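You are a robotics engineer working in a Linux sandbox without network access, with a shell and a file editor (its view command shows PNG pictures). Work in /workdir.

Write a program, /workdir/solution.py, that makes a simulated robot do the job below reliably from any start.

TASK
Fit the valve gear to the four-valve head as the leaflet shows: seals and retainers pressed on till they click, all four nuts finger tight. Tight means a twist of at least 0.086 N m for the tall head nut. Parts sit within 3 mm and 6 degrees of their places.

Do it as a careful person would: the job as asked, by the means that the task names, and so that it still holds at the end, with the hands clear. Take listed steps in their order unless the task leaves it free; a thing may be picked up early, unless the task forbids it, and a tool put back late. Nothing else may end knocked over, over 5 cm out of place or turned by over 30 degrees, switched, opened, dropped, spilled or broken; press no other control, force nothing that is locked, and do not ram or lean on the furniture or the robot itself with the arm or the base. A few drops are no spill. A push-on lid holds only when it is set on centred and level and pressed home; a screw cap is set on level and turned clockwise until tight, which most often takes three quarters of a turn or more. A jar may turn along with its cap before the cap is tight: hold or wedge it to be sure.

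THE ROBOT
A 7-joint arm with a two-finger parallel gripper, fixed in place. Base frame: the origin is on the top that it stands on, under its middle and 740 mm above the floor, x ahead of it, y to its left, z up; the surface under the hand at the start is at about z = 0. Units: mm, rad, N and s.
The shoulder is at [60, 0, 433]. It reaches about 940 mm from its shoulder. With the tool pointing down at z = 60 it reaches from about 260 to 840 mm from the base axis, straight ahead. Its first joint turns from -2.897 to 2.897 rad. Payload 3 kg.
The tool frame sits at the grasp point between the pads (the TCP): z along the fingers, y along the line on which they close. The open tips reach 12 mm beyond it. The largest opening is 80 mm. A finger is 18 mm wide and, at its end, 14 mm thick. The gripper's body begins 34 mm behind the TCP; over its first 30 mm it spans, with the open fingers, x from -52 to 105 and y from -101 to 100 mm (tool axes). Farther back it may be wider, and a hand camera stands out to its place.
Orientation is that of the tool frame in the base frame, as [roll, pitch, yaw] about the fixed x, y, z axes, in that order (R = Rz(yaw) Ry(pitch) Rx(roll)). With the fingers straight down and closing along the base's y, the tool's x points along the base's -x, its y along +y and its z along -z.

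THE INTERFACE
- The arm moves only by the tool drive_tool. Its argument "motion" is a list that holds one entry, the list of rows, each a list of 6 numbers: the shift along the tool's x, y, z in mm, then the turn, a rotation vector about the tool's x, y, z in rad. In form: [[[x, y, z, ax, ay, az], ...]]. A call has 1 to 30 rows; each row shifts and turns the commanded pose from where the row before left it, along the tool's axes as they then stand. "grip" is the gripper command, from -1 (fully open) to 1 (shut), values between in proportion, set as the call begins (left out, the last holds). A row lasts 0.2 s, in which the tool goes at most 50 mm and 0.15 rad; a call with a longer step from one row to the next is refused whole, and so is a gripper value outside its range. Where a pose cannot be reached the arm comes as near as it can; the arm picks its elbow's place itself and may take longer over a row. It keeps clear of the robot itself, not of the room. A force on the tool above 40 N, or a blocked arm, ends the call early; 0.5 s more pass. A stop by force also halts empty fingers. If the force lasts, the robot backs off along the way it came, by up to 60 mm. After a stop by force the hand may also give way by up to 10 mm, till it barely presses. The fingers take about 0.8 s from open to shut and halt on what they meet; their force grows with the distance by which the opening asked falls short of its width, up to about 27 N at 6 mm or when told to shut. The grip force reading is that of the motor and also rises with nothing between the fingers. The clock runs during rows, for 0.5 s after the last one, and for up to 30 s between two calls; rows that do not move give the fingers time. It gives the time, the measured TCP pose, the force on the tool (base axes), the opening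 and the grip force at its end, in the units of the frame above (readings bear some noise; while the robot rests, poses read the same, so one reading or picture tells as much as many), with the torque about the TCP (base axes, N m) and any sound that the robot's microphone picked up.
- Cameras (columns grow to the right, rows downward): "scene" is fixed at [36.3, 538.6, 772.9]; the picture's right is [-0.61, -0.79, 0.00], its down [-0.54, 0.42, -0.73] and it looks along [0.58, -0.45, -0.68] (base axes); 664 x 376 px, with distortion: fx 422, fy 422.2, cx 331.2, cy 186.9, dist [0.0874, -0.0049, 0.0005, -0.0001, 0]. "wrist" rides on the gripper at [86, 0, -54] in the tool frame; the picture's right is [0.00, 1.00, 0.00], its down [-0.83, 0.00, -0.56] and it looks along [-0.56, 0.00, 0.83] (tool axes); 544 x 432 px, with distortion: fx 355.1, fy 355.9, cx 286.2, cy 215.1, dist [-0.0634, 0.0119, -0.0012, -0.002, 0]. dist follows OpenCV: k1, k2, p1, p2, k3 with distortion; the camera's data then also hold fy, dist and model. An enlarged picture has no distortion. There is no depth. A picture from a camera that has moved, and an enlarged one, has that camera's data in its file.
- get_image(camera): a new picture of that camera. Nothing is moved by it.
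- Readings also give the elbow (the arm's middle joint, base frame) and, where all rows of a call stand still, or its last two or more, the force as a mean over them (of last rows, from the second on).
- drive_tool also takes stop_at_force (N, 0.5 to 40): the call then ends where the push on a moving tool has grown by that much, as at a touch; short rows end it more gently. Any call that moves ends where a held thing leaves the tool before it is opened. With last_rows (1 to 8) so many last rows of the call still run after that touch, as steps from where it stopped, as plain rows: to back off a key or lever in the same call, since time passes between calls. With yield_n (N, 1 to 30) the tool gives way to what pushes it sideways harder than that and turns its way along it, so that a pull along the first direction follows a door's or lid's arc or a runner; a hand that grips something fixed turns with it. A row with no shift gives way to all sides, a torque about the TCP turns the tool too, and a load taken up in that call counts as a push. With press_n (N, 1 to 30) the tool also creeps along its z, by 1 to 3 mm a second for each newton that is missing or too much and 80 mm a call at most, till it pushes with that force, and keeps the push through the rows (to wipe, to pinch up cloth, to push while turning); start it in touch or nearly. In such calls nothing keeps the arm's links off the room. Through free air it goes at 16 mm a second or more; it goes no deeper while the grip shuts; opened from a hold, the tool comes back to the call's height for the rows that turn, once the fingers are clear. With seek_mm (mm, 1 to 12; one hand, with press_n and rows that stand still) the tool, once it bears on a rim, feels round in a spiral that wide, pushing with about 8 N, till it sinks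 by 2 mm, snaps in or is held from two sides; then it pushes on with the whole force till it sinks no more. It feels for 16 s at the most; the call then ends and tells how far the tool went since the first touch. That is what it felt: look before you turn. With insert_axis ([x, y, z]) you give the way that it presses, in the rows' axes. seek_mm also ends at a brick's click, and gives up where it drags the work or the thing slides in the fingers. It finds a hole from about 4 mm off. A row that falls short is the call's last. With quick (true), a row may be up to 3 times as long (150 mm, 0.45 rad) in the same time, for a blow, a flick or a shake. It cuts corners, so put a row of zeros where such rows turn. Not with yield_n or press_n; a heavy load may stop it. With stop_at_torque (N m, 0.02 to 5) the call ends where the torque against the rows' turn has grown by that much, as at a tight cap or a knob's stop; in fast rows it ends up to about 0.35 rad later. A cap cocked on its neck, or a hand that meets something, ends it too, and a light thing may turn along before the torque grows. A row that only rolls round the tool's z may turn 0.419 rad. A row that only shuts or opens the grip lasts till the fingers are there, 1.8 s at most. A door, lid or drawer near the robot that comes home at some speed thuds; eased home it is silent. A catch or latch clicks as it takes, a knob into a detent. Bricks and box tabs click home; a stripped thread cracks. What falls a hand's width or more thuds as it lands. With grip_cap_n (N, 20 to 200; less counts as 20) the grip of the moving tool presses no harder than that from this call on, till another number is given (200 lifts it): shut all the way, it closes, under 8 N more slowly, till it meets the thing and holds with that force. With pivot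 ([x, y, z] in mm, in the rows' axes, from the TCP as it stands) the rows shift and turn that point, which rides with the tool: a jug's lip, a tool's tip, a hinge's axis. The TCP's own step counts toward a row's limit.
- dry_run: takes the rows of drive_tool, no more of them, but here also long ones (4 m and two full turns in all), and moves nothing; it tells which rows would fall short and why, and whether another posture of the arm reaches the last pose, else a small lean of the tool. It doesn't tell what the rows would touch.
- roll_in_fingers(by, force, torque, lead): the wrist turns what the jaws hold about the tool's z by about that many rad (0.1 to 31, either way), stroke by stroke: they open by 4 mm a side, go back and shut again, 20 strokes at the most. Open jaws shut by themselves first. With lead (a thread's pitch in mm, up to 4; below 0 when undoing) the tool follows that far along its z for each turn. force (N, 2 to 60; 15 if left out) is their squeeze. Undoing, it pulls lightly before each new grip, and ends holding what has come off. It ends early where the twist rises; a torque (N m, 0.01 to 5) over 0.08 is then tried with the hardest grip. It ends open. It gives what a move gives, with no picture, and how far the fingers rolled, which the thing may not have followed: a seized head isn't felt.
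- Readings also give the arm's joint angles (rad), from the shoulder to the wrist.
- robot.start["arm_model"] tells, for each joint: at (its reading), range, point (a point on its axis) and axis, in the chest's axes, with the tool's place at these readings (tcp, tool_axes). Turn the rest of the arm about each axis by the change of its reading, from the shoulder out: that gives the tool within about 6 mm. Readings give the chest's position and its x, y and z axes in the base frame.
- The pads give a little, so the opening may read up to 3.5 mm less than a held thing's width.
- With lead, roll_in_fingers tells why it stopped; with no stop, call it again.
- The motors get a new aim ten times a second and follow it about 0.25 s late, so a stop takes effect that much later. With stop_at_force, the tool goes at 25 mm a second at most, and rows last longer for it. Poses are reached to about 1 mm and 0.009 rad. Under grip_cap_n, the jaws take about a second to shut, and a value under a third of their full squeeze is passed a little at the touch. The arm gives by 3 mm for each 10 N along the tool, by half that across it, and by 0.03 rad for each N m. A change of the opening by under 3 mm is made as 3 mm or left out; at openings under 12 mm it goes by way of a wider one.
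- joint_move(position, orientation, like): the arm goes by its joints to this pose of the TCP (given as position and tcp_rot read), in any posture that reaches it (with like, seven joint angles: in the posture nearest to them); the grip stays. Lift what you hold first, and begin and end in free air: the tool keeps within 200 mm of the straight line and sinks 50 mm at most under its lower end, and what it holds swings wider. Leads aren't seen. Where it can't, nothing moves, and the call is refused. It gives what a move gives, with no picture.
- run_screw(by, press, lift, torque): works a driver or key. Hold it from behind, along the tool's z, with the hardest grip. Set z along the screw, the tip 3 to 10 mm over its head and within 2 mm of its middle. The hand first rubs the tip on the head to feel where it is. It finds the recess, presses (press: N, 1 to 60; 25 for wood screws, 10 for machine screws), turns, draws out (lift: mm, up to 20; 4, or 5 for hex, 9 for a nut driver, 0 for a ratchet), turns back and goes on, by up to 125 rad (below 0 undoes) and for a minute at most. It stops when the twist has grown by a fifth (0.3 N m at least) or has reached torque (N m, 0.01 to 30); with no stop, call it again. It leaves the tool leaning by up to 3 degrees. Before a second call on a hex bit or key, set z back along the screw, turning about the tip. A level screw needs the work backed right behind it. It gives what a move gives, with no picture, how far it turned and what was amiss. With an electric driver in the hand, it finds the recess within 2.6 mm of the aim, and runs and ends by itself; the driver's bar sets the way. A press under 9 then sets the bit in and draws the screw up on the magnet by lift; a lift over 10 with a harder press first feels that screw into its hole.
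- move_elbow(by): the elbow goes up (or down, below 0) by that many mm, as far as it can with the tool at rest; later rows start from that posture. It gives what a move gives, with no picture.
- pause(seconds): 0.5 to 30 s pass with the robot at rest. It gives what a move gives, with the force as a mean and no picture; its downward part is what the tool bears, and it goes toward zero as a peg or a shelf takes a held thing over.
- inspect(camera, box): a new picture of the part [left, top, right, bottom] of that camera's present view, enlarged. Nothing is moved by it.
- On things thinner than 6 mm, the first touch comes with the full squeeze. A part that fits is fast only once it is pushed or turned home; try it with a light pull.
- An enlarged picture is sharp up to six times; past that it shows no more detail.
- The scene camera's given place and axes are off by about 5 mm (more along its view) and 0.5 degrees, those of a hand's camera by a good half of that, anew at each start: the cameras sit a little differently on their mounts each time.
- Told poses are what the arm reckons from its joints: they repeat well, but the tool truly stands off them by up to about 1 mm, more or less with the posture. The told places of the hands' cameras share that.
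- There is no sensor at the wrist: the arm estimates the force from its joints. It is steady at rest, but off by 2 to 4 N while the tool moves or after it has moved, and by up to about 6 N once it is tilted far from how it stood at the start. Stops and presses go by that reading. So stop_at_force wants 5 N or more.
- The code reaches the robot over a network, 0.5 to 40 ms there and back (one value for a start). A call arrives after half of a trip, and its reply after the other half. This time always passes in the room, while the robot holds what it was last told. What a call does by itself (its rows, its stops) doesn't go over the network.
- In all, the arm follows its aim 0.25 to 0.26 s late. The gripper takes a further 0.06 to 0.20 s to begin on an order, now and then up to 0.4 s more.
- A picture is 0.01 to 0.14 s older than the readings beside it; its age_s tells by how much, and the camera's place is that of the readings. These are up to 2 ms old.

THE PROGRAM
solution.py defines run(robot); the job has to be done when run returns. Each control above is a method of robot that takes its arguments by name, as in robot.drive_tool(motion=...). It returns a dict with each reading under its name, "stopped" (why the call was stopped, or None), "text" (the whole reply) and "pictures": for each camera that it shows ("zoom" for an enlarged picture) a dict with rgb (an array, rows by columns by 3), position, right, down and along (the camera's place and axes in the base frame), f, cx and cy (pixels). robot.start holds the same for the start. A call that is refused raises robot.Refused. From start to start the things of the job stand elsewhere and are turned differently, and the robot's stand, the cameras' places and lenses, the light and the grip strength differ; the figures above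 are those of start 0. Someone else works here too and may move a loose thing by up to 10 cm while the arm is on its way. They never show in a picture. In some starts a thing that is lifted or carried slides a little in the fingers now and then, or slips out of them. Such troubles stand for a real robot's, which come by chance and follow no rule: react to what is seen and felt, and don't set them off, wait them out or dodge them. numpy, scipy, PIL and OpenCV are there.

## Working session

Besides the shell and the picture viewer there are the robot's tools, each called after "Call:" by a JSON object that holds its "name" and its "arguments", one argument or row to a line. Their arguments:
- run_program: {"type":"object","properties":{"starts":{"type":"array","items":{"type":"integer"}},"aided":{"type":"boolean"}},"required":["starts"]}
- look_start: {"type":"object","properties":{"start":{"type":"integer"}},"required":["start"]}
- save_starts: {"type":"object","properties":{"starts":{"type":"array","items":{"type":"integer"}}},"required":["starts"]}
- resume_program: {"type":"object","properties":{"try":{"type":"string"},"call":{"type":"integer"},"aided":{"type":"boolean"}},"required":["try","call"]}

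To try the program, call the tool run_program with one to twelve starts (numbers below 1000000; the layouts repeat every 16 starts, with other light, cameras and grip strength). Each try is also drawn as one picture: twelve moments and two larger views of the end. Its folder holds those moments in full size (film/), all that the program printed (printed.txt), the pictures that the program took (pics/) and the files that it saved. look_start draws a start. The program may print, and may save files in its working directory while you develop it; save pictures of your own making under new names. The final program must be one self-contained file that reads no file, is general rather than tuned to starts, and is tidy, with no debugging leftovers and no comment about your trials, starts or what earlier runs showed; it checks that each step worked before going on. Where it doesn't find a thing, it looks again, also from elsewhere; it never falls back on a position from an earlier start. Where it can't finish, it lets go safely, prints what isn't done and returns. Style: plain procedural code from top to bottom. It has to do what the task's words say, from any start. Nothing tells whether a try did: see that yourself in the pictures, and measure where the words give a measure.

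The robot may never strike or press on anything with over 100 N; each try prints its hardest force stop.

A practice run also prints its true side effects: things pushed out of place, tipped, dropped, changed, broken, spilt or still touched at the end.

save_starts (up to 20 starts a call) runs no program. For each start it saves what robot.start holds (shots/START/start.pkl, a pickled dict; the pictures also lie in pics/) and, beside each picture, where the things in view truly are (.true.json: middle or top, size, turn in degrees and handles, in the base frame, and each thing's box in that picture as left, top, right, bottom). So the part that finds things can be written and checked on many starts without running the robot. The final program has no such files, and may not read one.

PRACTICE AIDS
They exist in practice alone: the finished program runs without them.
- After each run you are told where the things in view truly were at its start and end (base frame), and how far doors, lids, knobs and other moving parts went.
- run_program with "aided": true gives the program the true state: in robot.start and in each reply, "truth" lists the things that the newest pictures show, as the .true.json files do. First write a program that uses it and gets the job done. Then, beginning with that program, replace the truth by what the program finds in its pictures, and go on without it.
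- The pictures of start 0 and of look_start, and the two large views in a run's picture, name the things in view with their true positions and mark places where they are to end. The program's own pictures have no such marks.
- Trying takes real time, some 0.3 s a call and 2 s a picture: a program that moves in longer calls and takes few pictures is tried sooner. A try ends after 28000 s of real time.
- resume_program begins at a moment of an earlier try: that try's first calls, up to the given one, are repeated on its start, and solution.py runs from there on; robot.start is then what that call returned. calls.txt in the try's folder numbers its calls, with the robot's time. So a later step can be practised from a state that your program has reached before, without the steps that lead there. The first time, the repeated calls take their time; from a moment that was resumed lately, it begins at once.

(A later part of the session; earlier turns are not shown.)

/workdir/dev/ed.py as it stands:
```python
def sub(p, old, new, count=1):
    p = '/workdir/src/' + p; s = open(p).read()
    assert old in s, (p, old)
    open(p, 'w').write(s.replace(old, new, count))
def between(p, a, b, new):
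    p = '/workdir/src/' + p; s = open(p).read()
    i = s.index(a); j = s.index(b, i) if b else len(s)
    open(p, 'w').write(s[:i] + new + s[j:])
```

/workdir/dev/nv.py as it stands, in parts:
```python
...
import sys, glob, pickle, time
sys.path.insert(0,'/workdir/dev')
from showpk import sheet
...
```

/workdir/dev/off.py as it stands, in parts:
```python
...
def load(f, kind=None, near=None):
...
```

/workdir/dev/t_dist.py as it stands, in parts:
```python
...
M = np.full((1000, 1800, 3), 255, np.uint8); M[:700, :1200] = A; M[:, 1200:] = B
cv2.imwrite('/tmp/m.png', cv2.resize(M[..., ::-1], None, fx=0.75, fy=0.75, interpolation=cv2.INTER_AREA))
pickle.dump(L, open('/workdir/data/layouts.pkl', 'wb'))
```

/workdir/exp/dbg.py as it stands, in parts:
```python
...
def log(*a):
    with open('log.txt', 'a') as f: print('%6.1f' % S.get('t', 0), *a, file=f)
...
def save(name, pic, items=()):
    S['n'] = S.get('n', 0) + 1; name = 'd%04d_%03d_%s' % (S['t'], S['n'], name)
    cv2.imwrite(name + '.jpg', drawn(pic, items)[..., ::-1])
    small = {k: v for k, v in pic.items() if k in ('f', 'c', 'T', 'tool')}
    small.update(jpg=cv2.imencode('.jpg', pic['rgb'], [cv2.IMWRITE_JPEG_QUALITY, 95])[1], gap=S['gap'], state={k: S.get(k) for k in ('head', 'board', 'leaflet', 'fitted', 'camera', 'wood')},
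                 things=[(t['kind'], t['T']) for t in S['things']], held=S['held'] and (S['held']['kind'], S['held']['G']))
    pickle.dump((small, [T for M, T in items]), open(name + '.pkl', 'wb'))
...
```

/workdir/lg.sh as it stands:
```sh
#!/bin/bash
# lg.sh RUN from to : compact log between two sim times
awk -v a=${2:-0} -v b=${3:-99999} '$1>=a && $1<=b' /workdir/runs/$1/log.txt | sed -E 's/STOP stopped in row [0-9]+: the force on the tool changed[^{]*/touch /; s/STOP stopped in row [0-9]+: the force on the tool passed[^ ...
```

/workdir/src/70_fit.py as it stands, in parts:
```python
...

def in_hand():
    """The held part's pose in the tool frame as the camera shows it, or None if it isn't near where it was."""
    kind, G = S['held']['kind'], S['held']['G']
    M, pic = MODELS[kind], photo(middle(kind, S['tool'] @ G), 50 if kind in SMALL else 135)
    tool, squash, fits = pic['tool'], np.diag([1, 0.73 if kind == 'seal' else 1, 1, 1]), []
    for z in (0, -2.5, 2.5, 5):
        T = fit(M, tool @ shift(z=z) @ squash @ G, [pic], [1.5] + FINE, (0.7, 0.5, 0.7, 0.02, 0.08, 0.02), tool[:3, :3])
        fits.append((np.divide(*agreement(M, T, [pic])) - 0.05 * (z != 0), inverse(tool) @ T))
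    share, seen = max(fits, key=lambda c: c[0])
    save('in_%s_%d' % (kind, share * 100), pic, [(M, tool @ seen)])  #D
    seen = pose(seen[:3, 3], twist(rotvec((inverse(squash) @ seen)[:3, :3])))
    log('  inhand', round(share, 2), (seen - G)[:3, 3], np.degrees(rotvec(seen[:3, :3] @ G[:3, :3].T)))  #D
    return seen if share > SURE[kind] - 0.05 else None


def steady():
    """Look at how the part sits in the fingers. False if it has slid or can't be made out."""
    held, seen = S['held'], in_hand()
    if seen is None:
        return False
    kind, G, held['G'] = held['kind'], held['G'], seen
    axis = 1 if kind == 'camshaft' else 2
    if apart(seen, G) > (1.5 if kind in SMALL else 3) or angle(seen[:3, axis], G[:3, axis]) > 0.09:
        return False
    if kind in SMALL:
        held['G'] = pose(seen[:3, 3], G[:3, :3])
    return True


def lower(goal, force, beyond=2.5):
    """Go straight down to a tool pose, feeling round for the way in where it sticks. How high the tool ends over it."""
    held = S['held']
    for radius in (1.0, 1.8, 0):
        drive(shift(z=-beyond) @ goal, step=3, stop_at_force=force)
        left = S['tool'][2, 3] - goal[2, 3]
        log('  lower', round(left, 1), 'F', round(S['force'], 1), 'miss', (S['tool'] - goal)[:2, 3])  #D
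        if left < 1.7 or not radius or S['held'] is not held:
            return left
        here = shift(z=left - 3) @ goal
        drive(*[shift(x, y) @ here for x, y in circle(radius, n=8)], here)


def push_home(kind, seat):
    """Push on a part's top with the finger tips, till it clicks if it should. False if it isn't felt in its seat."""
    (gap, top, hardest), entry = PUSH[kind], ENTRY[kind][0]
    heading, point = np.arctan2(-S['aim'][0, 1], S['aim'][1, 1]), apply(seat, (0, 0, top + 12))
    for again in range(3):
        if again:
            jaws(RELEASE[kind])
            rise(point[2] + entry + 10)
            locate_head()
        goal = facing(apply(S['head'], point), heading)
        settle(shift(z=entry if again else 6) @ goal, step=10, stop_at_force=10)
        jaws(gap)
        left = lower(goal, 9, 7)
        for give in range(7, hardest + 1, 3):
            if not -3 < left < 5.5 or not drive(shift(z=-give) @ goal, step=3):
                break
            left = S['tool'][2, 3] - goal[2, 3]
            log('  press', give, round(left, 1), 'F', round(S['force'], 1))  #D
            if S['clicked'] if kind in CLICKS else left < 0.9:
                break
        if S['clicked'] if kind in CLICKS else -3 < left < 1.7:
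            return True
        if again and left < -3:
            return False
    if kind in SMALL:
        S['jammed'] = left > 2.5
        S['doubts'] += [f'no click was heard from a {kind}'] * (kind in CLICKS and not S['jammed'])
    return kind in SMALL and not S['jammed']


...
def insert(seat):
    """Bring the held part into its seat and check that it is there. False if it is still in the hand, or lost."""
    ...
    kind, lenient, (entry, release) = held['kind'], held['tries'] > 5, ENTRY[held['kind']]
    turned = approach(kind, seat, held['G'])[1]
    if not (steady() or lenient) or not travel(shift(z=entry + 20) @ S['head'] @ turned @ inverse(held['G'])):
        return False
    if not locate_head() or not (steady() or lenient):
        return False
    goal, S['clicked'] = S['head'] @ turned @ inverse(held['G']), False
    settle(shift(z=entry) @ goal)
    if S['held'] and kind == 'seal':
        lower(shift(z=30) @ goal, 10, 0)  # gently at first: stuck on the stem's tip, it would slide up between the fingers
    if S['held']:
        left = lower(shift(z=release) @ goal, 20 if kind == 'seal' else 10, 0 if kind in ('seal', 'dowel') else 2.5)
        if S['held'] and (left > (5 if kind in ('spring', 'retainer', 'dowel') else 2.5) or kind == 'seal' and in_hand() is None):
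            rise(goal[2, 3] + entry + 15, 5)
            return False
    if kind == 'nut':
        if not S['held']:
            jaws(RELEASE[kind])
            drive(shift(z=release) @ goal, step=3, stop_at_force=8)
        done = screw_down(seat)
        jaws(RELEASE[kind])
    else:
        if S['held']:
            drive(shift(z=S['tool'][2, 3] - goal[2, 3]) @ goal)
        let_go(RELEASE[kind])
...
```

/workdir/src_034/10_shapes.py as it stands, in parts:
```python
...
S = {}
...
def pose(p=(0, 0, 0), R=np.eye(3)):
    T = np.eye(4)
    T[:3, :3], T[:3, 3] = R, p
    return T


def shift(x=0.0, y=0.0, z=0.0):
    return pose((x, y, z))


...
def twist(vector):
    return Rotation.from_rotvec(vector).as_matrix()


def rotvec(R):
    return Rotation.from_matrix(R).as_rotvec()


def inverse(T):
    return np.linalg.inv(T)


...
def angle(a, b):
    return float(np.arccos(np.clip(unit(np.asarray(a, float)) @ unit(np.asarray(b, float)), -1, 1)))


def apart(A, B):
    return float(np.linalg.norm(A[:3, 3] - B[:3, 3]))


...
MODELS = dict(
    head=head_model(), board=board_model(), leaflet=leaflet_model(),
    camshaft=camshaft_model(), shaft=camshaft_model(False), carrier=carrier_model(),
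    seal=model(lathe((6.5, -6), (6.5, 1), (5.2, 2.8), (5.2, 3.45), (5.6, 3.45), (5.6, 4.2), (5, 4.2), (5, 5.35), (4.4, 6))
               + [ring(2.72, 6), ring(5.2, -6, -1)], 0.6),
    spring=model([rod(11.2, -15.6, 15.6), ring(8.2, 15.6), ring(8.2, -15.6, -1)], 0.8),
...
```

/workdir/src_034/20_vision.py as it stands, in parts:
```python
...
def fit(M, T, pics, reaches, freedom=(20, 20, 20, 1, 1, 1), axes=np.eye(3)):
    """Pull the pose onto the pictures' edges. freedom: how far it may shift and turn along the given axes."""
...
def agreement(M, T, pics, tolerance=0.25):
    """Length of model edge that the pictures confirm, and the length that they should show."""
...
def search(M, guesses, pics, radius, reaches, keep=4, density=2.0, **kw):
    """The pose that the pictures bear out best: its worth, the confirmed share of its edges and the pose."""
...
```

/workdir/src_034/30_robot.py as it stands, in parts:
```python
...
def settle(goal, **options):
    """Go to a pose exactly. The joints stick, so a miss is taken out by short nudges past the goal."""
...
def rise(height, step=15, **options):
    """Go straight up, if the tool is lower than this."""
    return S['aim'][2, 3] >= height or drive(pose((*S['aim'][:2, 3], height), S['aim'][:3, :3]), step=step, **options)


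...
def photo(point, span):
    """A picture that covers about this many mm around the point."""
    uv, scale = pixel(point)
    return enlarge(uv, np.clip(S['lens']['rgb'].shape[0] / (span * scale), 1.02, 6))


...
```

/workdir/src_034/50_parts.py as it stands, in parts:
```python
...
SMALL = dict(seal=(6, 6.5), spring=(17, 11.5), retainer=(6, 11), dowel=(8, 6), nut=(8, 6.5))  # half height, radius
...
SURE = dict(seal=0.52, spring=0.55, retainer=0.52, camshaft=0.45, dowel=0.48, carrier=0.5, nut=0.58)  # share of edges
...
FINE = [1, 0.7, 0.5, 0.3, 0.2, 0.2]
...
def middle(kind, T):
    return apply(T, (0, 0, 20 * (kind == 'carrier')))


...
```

```bash
cd /workdir && cat > dev/seals.py <<'EOF'
import glob,re,sys
for f in sorted(glob.glob('/workdir/runs/%s_start*/log.txt' % sys.argv[1])):
    L=open(f).read().split('\n'); out=[]; cur=None
    for l in L:
        if '===== spring' in l or '===== cam' in l: break
        if 'hover' in l: cur=[]; out.append(cur)
        elif cur is not None:
            m=re.search(r'lower (\S+) F (\S+) miss \[(.*)\]',l)
            if m: cur.append('L%s/%d'%(m.group(1),float(m.group(2))))
            elif 'inhand' in l and cur: m=re.search(r'inhand (\S+) \[(.*?)\]',l); cur.append('I%s(%.1f)' % (m.group(1), float(m.group(2).split()[2])))
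            elif 'SLIP' in l: cur.append('SLIP')
            elif 'passed' in l: cur.append('40N')
            elif 'snap' in l: cur.append('snap')
            elif 'FAILED' in l: cur.append('FAIL')
            elif 'examine' in l: cur=None
    print(f.split('/')[-2], ' || '.join([' '.join(c) for c in out if c][:int(sys.argv[2])]))
EOF
python3 dev/seals.py 035 6; for s in 28 22 58 51 36 39 49 52 21 43; do echo -n "$s: "; sed -n '/===== camshaft/,$p' runs/035_start$s/log.txt | grep -E " seen | gear |FAILED|SLIP|passed|extra" | sed -E 's/ +/ /g; s/^ ?[0-9.]+ //; s/seen ([0-9.]+) \[ ?(\S+) (\S+) (\S+) (\S+) (\S+) .*/seen \1 roll \6;/; s/gear (\S+) (\S+) (\S+)/g\2\/\3/' | tr '\n' ' '; echo; done
```

```text
035_start21 L3.1/2 L-0.0/1 L0.3/2 I0.39(-0.1) || L3.3/2 L0.1/2 L-0.2/2 I0.42(-0.0) || L2.9/3 L0.1/3 L1.3/3 I0.46(-0.1) || L2.3/1 L-0.1/4 L0.1/1 I0.45(-0.0) || L3.5/2 L0.4/3 L0.3/2 I0.5(-0.2) L1.4/2 snap || L2.9/8 L-0.5/1 L0.3/2 I0.48(-0.1) L1.4/2 snap
035_start22 L3.9/2 L0.1/2 L0.3/3 I0.41(-0.1) || L3.8/1 L0.5/2 L-0.3/4 I0.43(-0.1) || L3.5/3 L0.4/2 L0.6/2 I0.41(-0.2) || L3.6/4 L0.2/3 L0.2/3 I0.42(-0.1) || L3.4/2 L0.1/2 L0.1/2 I0.44(-0.1) || L3.3/2 L-0.5/2 L-0.5/0 I0.39(-0.1)
035_start28 L3.7/1 L2.4/11 L-0.6/3 L0.0/2 I0.4(-0.1) || L3.7/1 L2.6/10 L-0.9/4 L-0.3/5 I0.4(-0.1) || L3.9/1 L-0.1/2 L0.9/3 I0.38(-0.2) || L4.1/1 L3.6/9 L3.6/9 L2.5/9 L2.5/9 L2.6/9 || L4.0/0 L3.9/12 L3.8/10 L4.4/12 L4.3/11 L4.3/11 || L4.4/1 L4.2/10 L4.1/9 L3.7/11 L3.7/10 L3.7/8
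035_start36 L3.3/0 L0.1/1 L0.2/2 I0.39(-0.0) || L3.0/3 L-0.2/3 L-0.4/3 I0.38(-0.1) || SLIP || L3.4/3 L-0.5/3 L-0.5/3 I0.37(-0.1) || L3.6/2 L0.5/2 L0.2/3 I0.36(-0.1) || L2.4/2 L-0.3/4 L1.8/6 L-0.4/4 I0.42(-0.1)
035_start39 L3.6/2 L0.4/1 L0.1/2 I0.41(-0.1) || L3.4/2 L-0.1/1 L0.3/1 I0.38(-0.1) || SLIP || L3.5/2 L0.2/2 L-0.4/3 I0.37(-0.1) || L4.4/3 L0.0/2 L-0.1/1 I0.37(-0.1) || L3.3/1 L0.2/1 L0.4/1 I0.37(-0.1)
035_start43 L3.3/1 L0.1/2 L0.1/2 I0.46(-0.1) || L2.5/1 L0.4/1 L0.4/1 I0.46(-0.0) || L2.3/0 L0.3/2 L0.4/0 I0.38(-0.1) || L3.5/2 L0.4/1 L-0.0/1 I0.5(-0.0) snap L0.6/1 || L2.4/1 L-0.0/1 L0.7/1 I0.48(-0.1) L1.8/2 L1.9/2 L1.7/9 snap || FAIL
035_start49 L2.0/1 L0.5/0 L0.6/1 I0.43(-0.1) || L-0.1/0 L0.4/1 I0.51(-0.0) L1.8/1 snap L0.8/1 || L2.9/1 L0.1/1 L-0.2/0 I0.43(-0.1) || L2.8/0 L0.4/2 L0.8/2 I0.4(-0.0) || FAIL || FAIL
035_start51 L3.3/2 L0.2/3 L-0.1/2 I0.46(0.0) || L2.6/1 L0.6/0 L0.7/1 I0.42(-0.1) || L3.7/1 L-0.4/1 L0.5/1 I0.44(-0.1) || L2.8/1 L-0.2/1 L0.3/1 I0.44(-0.1) || L2.9/8 L0.0/2 L1.6/4 I0.42(-0.1) || L3.3/9 L0.1/1 L-0.0/2 I0.41(-0.1)
035_start52 L4.3/3 L4.4/12 L4.3/11 L3.9/12 L3.7/10 L3.6/9 || L3.9/3 L0.5/4 L0.8/6 I0.41(-0.1) || L4.1/1 L0.8/4 L1.1/4 I0.41(-0.1) || SLIP || L2.7/7 L0.7/4 L0.6/4 I0.35(-0.0) || SLIP
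035_start58 L3.7/0 L0.9/3 L1.2/4 I0.42(-0.1) || L3.4/7 L3.6/7 L3.6/8 L5.2/12 L5.1/12 L5.0/11 || L3.7/2 L3.6/8 L3.5/8 L6.7/15 L5.9/15 L5.5/12 || L3.7/1 L3.7/9 L3.7/9 L4.7/9 L4.4/7 L4.2/8 || L4.0/3 L4.0/10 L3.8/9 L7.2/2 L6.2/15 L5.8/15 || L3.8/3 L0.3/3 L0.6/5 I0.41(-0.1)
28: seen 0.77 roll -31.8; g34.6/2.8 seen 0.68 roll 5.11; g34.6/2.8 seen 0.68 roll 2.11; ===== extra g34.6/2.8 g34.6/3.1 g34.6/3.7 g34.6/3.7 seen 0.68 roll -128.92; g34.6/2.1 g34.6/3.2 g34.6/2.0 g34.6/2.0 seen 0.67 roll -6.84; g34.6/4.1 seen 0.67 roll -0.34; 
22: seen 0.74 roll 3.28; g34.4/3.9 seen 0.67 roll -0.41; ===== extra g34.4/3.7 g34.4/1.8 g34.7/1.5 g34.4/2.6 seen 0.69 roll -145.58; g34.7/1.5 g34.7/1.3 g34.4/3.7 g34.7/1.5 seen 0.66 roll 3.49; g34.7/3.0 seen 0.68 roll 1.56; 
58: seen 0.73 roll 92.14; g34.8/1.5 g34.6/2.4 g34.8/2.3 seen 0.63 roll 7.42; g34.8/1.6 seen 0.62 roll -0.57; ===== extra g34.6/2.3 g34.8/1.3 seen 0.63 roll 69.64; g34.6/3.9 g34.8/2.0 seen 0.62 roll -3.19; g34.8/2.4 seen 0.62 roll -2.01; 
51: seen 0.75 roll 2.49; ===== extra g34.6/1.3 g34.6/1.9 seen 0.74 roll 76.68; g34.6/1.4 g34.7/1.9 seen 0.74 roll -0.64; 
36: seen 0.8 roll -167.76; g34.4/3.2 g34.6/2.4 g34.4/3.9 g34.4/3.4 g34.4/1.8 seen 0.72 roll 5.23; g34.6/2.5 seen 0.72 roll 1.21; ===== extra g34.4/3.3 g34.4/3.0 g34.4/5.1 g34.4/1.5 seen 0.75 roll -147.89; g34.4/6.5 g34.6/4.4 g34.4/5.0 g34.4/6.7 seen 0.72 roll 5.27; g34.6/3.0 seen 0.73 roll 2.28; 
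39: seen 0.7 roll 3.21; g34.8/1.7 seen 0.67 roll 1.97; ===== extra g34.6/2.6 g34.6/4.3 g34.6/2.7 g34.4/4.6 seen 0.68 roll -145.15; g34.8/3.3 g34.8/2.5 g34.4/1.7 g34.8/2.6 seen 0.65 roll -0.86; 
49: seen 0.83 roll -94.19; g34.5/1.9 g34.5/2.9 g34.5/2.3 seen 0.73 roll -3.76; g34.5/1.3 seen 0.7 roll -1.82; ===== extra g34.5/2.6 g34.5/0.7 seen 0.72 roll 74.95; g34.5/1.2 g34.5/2.4 seen 0.71 roll -1.76; 
52: seen 0.79 roll -165.09; g34.6/2.8 g35.0/2.4 g34.6/3.3 g34.6/5.6 g34.6/3.4 seen 0.7 roll 0.53; ===== extra g34.6/2.9 g34.6/1.7 g35.0/3.9 g34.6/3.7 seen 0.69 roll -145.37; g34.6/2.6 g35.0/3.0 g35.0/2.0 g34.6/3.4 seen 0.68 roll 6.18; g35.0/3.2 seen 0.69 roll 2.18; 
21: seen 0.72 roll 1.76; ===== extra g34.8/3.8 g34.6/3.7 seen 0.69 roll 76.61; g34.6/1.2 g34.8/4.3 seen 0.69 roll 0.82; 
43: seen 0.75 roll -0.4; ===== extra g34.8/3.5 g34.4/2.9 g34.8/1.8 g34.8/5.7 seen 0.71 roll -148.91; g34.8/1.7 g34.8/3.0 g34.4/2.5 g34.8/1.3 seen 0.7 roll 3.85; g34.8/3.7 seen 0.71 roll 0.48; 
```

```bash
cd /workdir && for s in 21 22 28 36 39 43 49 51 52 58; do echo -n "$s gaps: "; grep -E " gap .* of 13" runs/035_start$s/log.txt | awk '{printf "%s ", $3}' | cut -c1-40; done; ./lg.sh 035_start58 200 420 120 | grep -E "lower|inhand|head|gap .* of" | head -48; python3 - <<'EOF'
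import glob, cv2, numpy as np, re
ims=[]
for s in (22, 58, 28):
    fs = sorted(glob.glob('/workdir/runs/035_start%d/d*_in_seal*.jpg' % s))[:6]
    for f in fs:
        im=cv2.imread(f); h,w=im.shape[:2]; im=cv2.resize(im[:, w//2-h//2:w//2+h//2],(300,300)); cv2.putText(im,re.search(r'start(\d+)/d(\d+).*_(\d+).jpg',f).expand(r'\1:\2 \3'),(2,18),0,0.6,(0,255,255),2); ims.append(im)
cv2.imwrite('/tmp/m.png', np.vstack([np.hstack(ims[i:i+6]) for i in range(0,len(ims),6)]))
EOF
```

```text
21 gaps: 8.1 8.5 8.5 8.7 8.6 8.3 8.6 8.1 7.9 8.7 
22 gaps: 8.1 7.6 8.7 8.4 8.4 7.6 8.1 8.1 8.4 7.6 
28 gaps: 8.4 8.4 8.8 8.4 8.4 8.4 8.4 8.0 8.8 8.8 
36 gaps: 7.6 7.4 7.4 7.4 7.6 7.6 7.2 7.6 7.2 7.4 
39 gaps: 7.6 7.6 8.2 8.2 8.0 8.0 7.8 8.4 8.0 7.8 
43 gaps: 8.9 8.9 8.9 8.9 8.9 8.5 8.9 9.2 8.9 8.5 
49 gaps: 7.2 7.5 7.5 7.2 7.2 7.5 7.0 7.2 7.0 7.0 
51 gaps: 7.7 7.7 7.7 8.3 8.5 8.3 8.2 7.7 8.5 8.2 
52 gaps: 9.1 9.1 9.1 9.1 8.7 9.1 8.7 8.7 9.1 8.7 
58 gaps: 8.6 8.7 8.4 8.4 8.0 8.6 8.2 8.0 8.2 8.6 
 200.0 head 0.72 [ 0.99 -0.03 -0.2 ]
 200.0 inhand 0.73 [ 0.12 0.01 -0.08] [-0.12 0.13 0.01]
 202.4 lower 3.7 F 0.8 miss [-0.48 -0.35]
 205.5 lower 0.9 F 3.7 miss [ 0.52 -0.35]
 206.4 lower 1.2 F 4.1 miss [ 0.62 -0.05]
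 206.4 inhand 0.42 [-0.01 0. -0.13] [-0. -0.24 -0.01]
 245.2 gap 8.7 of 13
 246.5 inhand 0.8 [0.62 0.15 0.35] [-0.17 -0.36 -0.05]
 251.8 head 0.78 [1.55 0.64 0.28]
 251.8 inhand 0.75 [ 0.22 0.01 -0.1 ] [-0.2 -0.02 -0.04]
 257.5 lower 3.4 F 7.8 miss [0.08 0.22]
 260.6 lower 3.6 F 7.6 miss [0.78 0.52]
 263.6 lower 3.6 F 8.8 miss [0.38 0.72]
 264.5 lower 5.2 F 12.6 miss [0.48 0.42]
 267.6 lower 5.1 F 12.4 miss [0.58 0.62]
 270.6 lower 5.0 F 11.8 miss [0.38 0.72]
 295.2 gap 8.4 of 13
 296.6 inhand 0.77 [0.28 0.19 0.26] [ 0.44 -0.03 0.1 ]
 301.1 head 0.78 [-0.54 -0.69 -0.13]
 301.1 inhand 0.77 [ 0.05 0.01 -0.04] [0.42 0. 0.1 ]
 309.0 lower 3.7 F 2.5 miss [0.55 0.3 ]
 312.0 lower 3.6 F 8.5 miss [0.75 0.5 ]
 315.0 lower 3.5 F 8.4 miss [0.85 0.7 ]
 316.0 lower 6.7 F 15.1 miss [1.25 0.4 ]
 319.2 lower 5.9 F 15.1 miss [1.55 0.2 ]
 322.2 lower 5.5 F 12.2 miss [0.95 0.1 ]
 358.4 gap 8.4 of 13
 359.7 inhand 0.77 [-0.29 0.16 -0.39] [0.15 0.32 0.05]
 364.5 head 0.77 [1.05 0.79 0.15]
 364.5 inhand 0.75 [0. 0. 0.01] [0.1 0.37 0.01]
 367.0 lower 3.7 F 1.6 miss [0.42 0.15]
 370.1 lower 3.7 F 9.6 miss [0.52 0.15]
 373.1 lower 3.7 F 9.0 miss [0.22 0.45]
 374.8 lower 4.7 F 9.4 miss [ 0.62 -0.25]
 377.9 lower 4.4 F 7.8 miss [ 0.62 -0.35]
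 380.9 lower 4.2 F 8.0 miss [ 0.52 -0.25]
 409.3 gap 8.0 of 13
 410.6 inhand 0.76 [-0.27 0.16 -0.2 ] [0.09 0.18 0.05]
 414.9 head 0.74 [-0.64 -0.84 -0.16]
 414.9 inhand 0.76 [-0.07 -0. 0.05] [0.05 0.06 0.08]
 417.4 lower 4.0 F 3.7 miss [ 0.57 -0.15]
```

View /tmp/m.png

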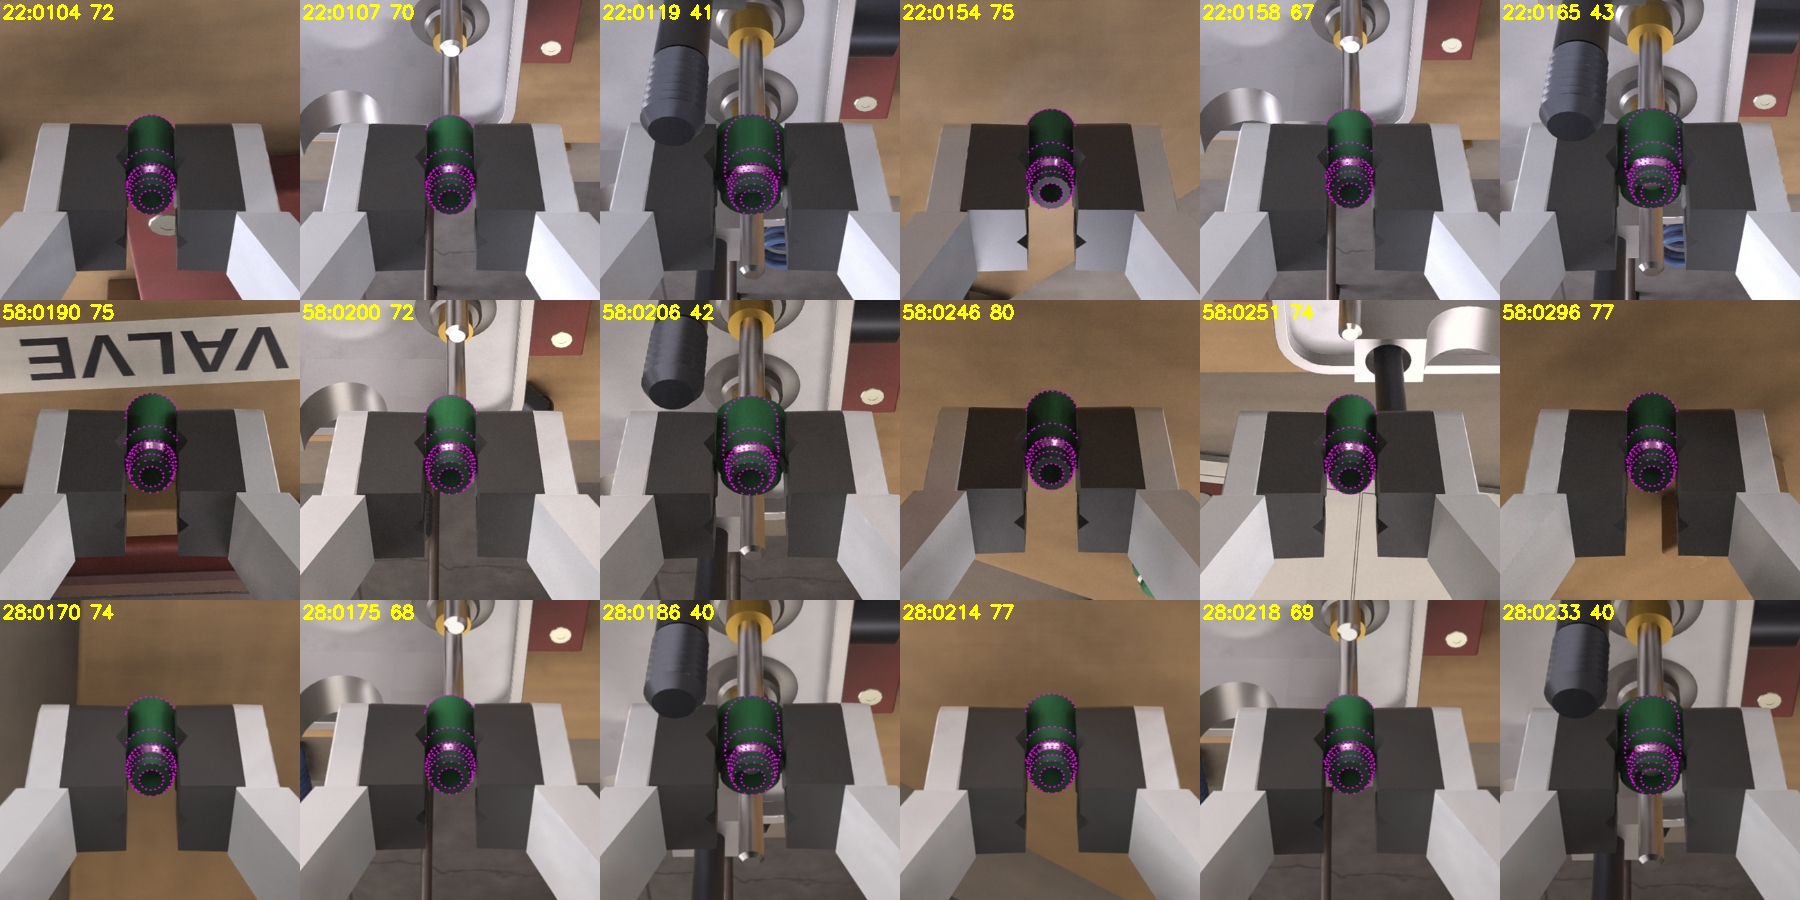

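```bash
cd /workdir && python3 - <<'EOF'
import glob,re,pickle,numpy as np
np.set_printoptions(precision=2,suppress=True)
for f in sorted(glob.glob('/workdir/runs/035_start*/log.txt')):
    d=f[:-8]; L=open(f).read().split('===== cam')[0].split('\n')
    pk={int(p.split('/')[-1][1:5]):p for p in glob.glob(d+'/d*_in_seal*.pkl')}
    att=[];cur=None;R=None
    for l in L:
        if ' head ' in l: cur=dict(L=[],stop=[],t=int(float(l.split()[0]))); att.append(cur)
        elif cur is not None:
            m=re.search(r'lower (\S+) F (\S+) miss \[(.*)\]',l)
            if m and 'done' not in cur: cur['L'].append((float(m.group(1)),float(m.group(2)),np.array(m.group(3).split(),float)))
            elif 'STOP' in l and 'done' not in cur and 'gap' in l: cur['stop'].append(float(re.search(r'gap (\S+)',l).group(1)))
            elif 'inhand' in l and cur['L']: cur['done']=int(float(l.split()[0]))
            elif 'examine' in l or 'place' in l: cur=None
    att=[a for a in att if a['L']]
    n=[next((k for k,x in enumerate(a['L']) if x[0]<1.7),9) for a in att]
    gaps=[];mi=[];stuck=[]
    for a,k in zip(att,n):
        p=pk.get(a.get('done')) or pk.get(a.get('done',0)-1)
        q=pk.get(a['t']) or pk.get(a['t']-1)
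        if p and q:
            s=pickle.load(open(p,'rb'))[0]; gaps.append(s['gap']); mi.append(s['tool'][:2,:2].T@a['L'][k][2])
        if k==9: stuck+=a['stop']
    print(d.split('/')[-1],'circles',''.join(map(str,n)),'| gap on stem %.1f-%.1f'%(min(gaps),max(gaps)),'| miss in tool',np.mean(mi,0),np.std(mi,0),'| gaps stuck',stuck[:12])
EOF
```

```text
035_start21 circles 1111111111111 | gap on stem 11.4-12.0 | miss in tool [0.04 0.11] [0.33 0.23] | gaps stuck []
035_start22 circles 111111191191111111111111 | gap on stem 11.2-11.8 | miss in tool [ 0.13 -0.02] [0.24 0.21] | gaps stuck [8.1, 8.7]
035_start28 circles 2219992159191119912991111 | gap on stem 11.2-11.9 | miss in tool [-0.11  0.47] [0.24 0.17] | gaps stuck [8.4, 8.4, 8.4, 8.8, 8.8, 8.4, 12.2, 8.4, 8.4, 8.4, 8.8]
035_start36 circles 1111101111121111111119 | gap on stem 11.0-11.6 | miss in tool [-0.12 -0.14] [0.46 0.28] | gaps stuck [7.4]
035_start39 circles 11111112111111119111111 | gap on stem 11.2-12.0 | miss in tool [-0.23 -0.24] [0.34 0.22] | gaps stuck [8.4]
035_start43 circles 11111111101101 | gap on stem 11.5-11.8 | miss in tool [ 0.04 -0.15] [0.23 0.21] | gaps stuck []
035_start49 circles 101111111111 | gap on stem 11.0-11.6 | miss in tool [ 0.15 -0.18] [0.28 0.17] | gaps stuck []
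035_start51 circles 111111111111111101 | gap on stem 11.2-11.8 | miss in tool [0.35 0.07] [0.24 0.19] | gaps stuck []
035_start52 circles 91111119112101111011119 | gap on stem 11.4-12.2 | miss in tool [0.11 0.12] [0.27 0.19] | gaps stuck [9.1, 8.7, 9.1]
035_start58 circles 19999199999911 | gap on stem 11.2-11.8 | miss in tool [0.05 0.36] [0.48 0.17] | gaps stuck [8.4, 8.4, 8.0, 8.2, 8.2, 8.0]
```

```bash
cd /workdir && cat > /tmp/e.py <<'EOF'
import sys; sys.path.insert(0,'/workdir/dev')
from ed import *
f = '70_fit.py'
between(f, 'def in_hand():', 'def lower(', '''def steady():
    """Look at how the part sits in the fingers. False if it has slid or can't be made out."""
    held = S['held']
    kind, G, M = held['kind'], held['G'], MODELS[held['kind']]
    pic = photo(middle(kind, S['tool'] @ G), 50 if kind in SMALL else 135)
    tool, squash, fits = pic['tool'], np.diag([1, 0.73 if kind == 'seal' else 1, 1, 1]), []
    for z in (0, -2.5, 2.5, 5):
        T = fit(M, tool @ shift(z=z) @ squash @ G, [pic], [1.5] + FINE, (0.7, 0.5, 0.7, 0.02, 0.08, 0.02), tool[:3, :3])
        fits.append((np.divide(*agreement(M, T, [pic])) - 0.05 * (z != 0), inverse(tool) @ T))
    share, seen = max(fits, key=lambda c: c[0])
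    save('in_%s_%d' % (kind, share * 100), pic, [(M, tool @ seen)])  #D
    seen = pose(seen[:3, 3], twist(rotvec((inverse(squash) @ seen)[:3, :3])))
    log('  inhand', round(share, 2), (seen - G)[:3, 3], np.degrees(rotvec(seen[:3, :3] @ G[:3, :3].T)))  #D
    if share < SURE[kind] - 0.05:
        return False
    held['G'] = seen
    axis = 1 if kind == 'camshaft' else 2
    if apart(seen, G) > (1.5 if kind in SMALL else 3) or angle(seen[:3, axis], G[:3, axis]) > 0.09:
        return False
    if kind in SMALL:
        held['G'] = pose(seen[:3, 3], G[:3, :3])
    return True


''')
sub(f, 'def push_home(', '''def thread(goal):
    """Work the held seal gently onto its stem, which spreads the fingers. False if it stays on the tip."""
    for y in (0, 0.9, -0.9, 1.7, -1.7):
        if S['held'] and S['gap'] < 10.2 and settle(shift(z=36) @ goal @ shift(y=y)):
            lower(shift(z=30) @ goal @ shift(y=y), 10, 0)
            log('  thread', y, S['gap'])  #D
    return S['gap'] >= 10.2


def push_home(''')
between(f, "    if S['held'] and kind == 'seal':\n        lower(", "    if kind == 'nut':\n        if not S['held']", '''    stuck = kind == 'seal' and not thread(goal)
    if S['held'] and not stuck:
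        left = lower(shift(z=release) @ goal, 10, 0 if kind in ('seal', 'dowel') else 2.5)
        stuck = left > (2.5 if kind in ('nut', 'camshaft', 'carrier') else 5)
    if S['held'] and stuck:
        rise(goal[2, 3] + entry + 15, 5)
        return False
''')
EOF
python3 /tmp/e.py; ./mk.sh debug
for s in 43 49; do echo == $s; grep -n -B7 "FAILED" runs/035_start$s/log.txt | sed -E 's/STOP stopped in row [0-9]+: the force on the tool changed[^{]*/touch /; s/ +/ /g' | cut -c1-135 | head -26; done; echo == 28; grep -B4 -A1 "passed" runs/035_start28/log.txt | sed -E 's/STOP stopped in row ([0-9]+): the force on the tool passed.*/40N row \1/; s/ +/ /g' | cut -c1-135; grep -c SLIP runs/035_start*/log.txt | tr '\n' ' '
```

```text
1873 solution.py
== 43
106- 289.9 lower 1.7 F 9.3 miss [ 0.29 -0.14]
107- 289.9 ! p [ 446.7 -199.6 101.3] F [-6.5 1.1 25.3] gap 6.7 {'heard': 'snap'}
108- 291.0 press 7 0.5 F 26.1
109- 292.7 ===== seal [-33. 15. 82.2]
110- 295.8 examine seal 99 0.89 [ 663.05 -238.62 18. ] [-0.37 -0.2 0. ] 0
111- 295.8 plan 0.0 width 13 tool z [ 0. 0. -1.] G [-0. 0. 8.5] direct
112- 303.6 hover 0.0 [ 11.24 -4.24 -10.45] 106
113: 303.6 AIM FAILED
== 49
111- 328.2 inhand 0.4 [ 0.02 -0.09 -0.04] [-0.05 -0.1 -0.01]
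112- 330.0 place [164.59 -79.67 17.35 0. -0. -94.96]
113- 342.4 examine seal 98 0.88 [275.03 390.23 18. ] [-0.1 0.32 0.06] 0
114- 342.4 plan 0.0 width 13 tool z [ 0. 0. -1.] G [-0. -0. 8.5] direct
115- 350.8 hover 0.87 [-0.01 -0.3 0. ] 0
116- 356.6 miss [-0.15 -0.23 -0.5 -0.32 -0.11 -0.12]
117- 358.1 gap 7.0 of 13
118: 358.9 TAKE FAILED
--
123- 387.9 gap 7.2 of 13.0
124- 389.2 place [-165.41 -4.69 17.58 0. -2. 0.04]
125- 409.6 examine seal 95 0.86 [604.06 314.45 18. ] [-1.18 -0.56 -0.31] 0
126- 409.6 plan 0.0 width 13 tool z [-0. -0. -1.] G [-0. 0. 8.5] direct
127- 413.5 hover 0.84 [-0.49 0.21 0. ] 0
128- 423.1 miss [ 0.04 -0.27 0.3 0.09 0. 0.19]
129- 424.2 gap 7.0 of 13
130: 425.1 TAKE FAILED
131- 430.0 examine seal 97 0.88 [805.77 179.02 6. ] [-0.36 0.27 -0. ] 0
132- 430.0 plan 1.0 width 13 tool z [-0. -0. -1.] G [-0. -0. 8.5] direct
133- 434.4 hover 0.84 [ 0.04 0.19 -0. ] 0
134- 443.3 miss [ 0.29 -0.19 -0.3 -0.21 0.17 0.02]
135- 444.9 gap 7.0 of 13
136: 446.0 TAKE FAILED
== 28
 585.7 ! p [ 428.1 -151. 125.4] F [-0.9 0.5 1.8] gap 8.4 STOP stopped in row 3: the force on the tool changed by as much as was asked; 
 586.9 lower 3.9 F 2.1 miss [ 0.33 -0.32]
 589.9 lower 3.9 F 11.5 miss [ 0.93 -0.22]
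 593.0 lower 3.8 F 11.7 miss [ 0.83 -0.12]
 593.0 ! p [ 428.8 -151.6 122.5] F [-0.9 0.6 -0.5] gap 11.9 40N row 2
 594.0 lower 7.0 F 1.2 miss [ 1.03 -0.92]
--
 928.8 ! p [ 428.2 -150.8 125.5] F [ 0.3 0.3 -0.7] gap 8.4 STOP stopped in row 3: the force on the tool changed by as much as was asked
 929.9 lower 4.2 F 0.8 miss [0.27 0.14]
 932.9 lower 3.9 F 10.8 miss [ 0.97 -0.46]
 936.0 lower 3.8 F 9.8 miss [ 1.07 -0.86]
 936.0 ! p [ 428.9 -151.7 122.5] F [-2.4 1.6 0.4] gap 12.2 40N row 2
 937.0 lower 7.2 F 2.9 miss [ 0.97 -0.76]
--
1141.9 ! p [ 428.2 -151. 125.3] F [ 0.2 -0.2 -1.1] gap 8.4 STOP stopped in row 3: the force on the tool changed by as much as was asked
1143.1 lower 4.0 F 1.1 miss [ 0.13 -0.17]
1146.1 lower 3.7 F 9.7 miss [ 1.13 -0.07]
1149.2 lower 3.6 F 10.1 miss [ 1.53 -0.07]
1149.2 ! p [ 429.3 -150.9 122.7] F [-2.6 1.1 3.1] gap 8.4 40N row 2
1150.2 lower 7.4 F 4.2 miss [ 1.23 -0.07]
runs/035_start21/log.txt:0 runs/035_start22/log.txt:2 runs/035_start28/log.txt:0 runs/035_start36/log.txt:1 runs/035_start39/log.txt:1 runs/035_start43/log.txt:0 runs/035_start49/log.txt:0 runs/035_start51/log.txt:2 runs/035_start52/log.txt:2 runs/035_start58/log.txt:0 
```

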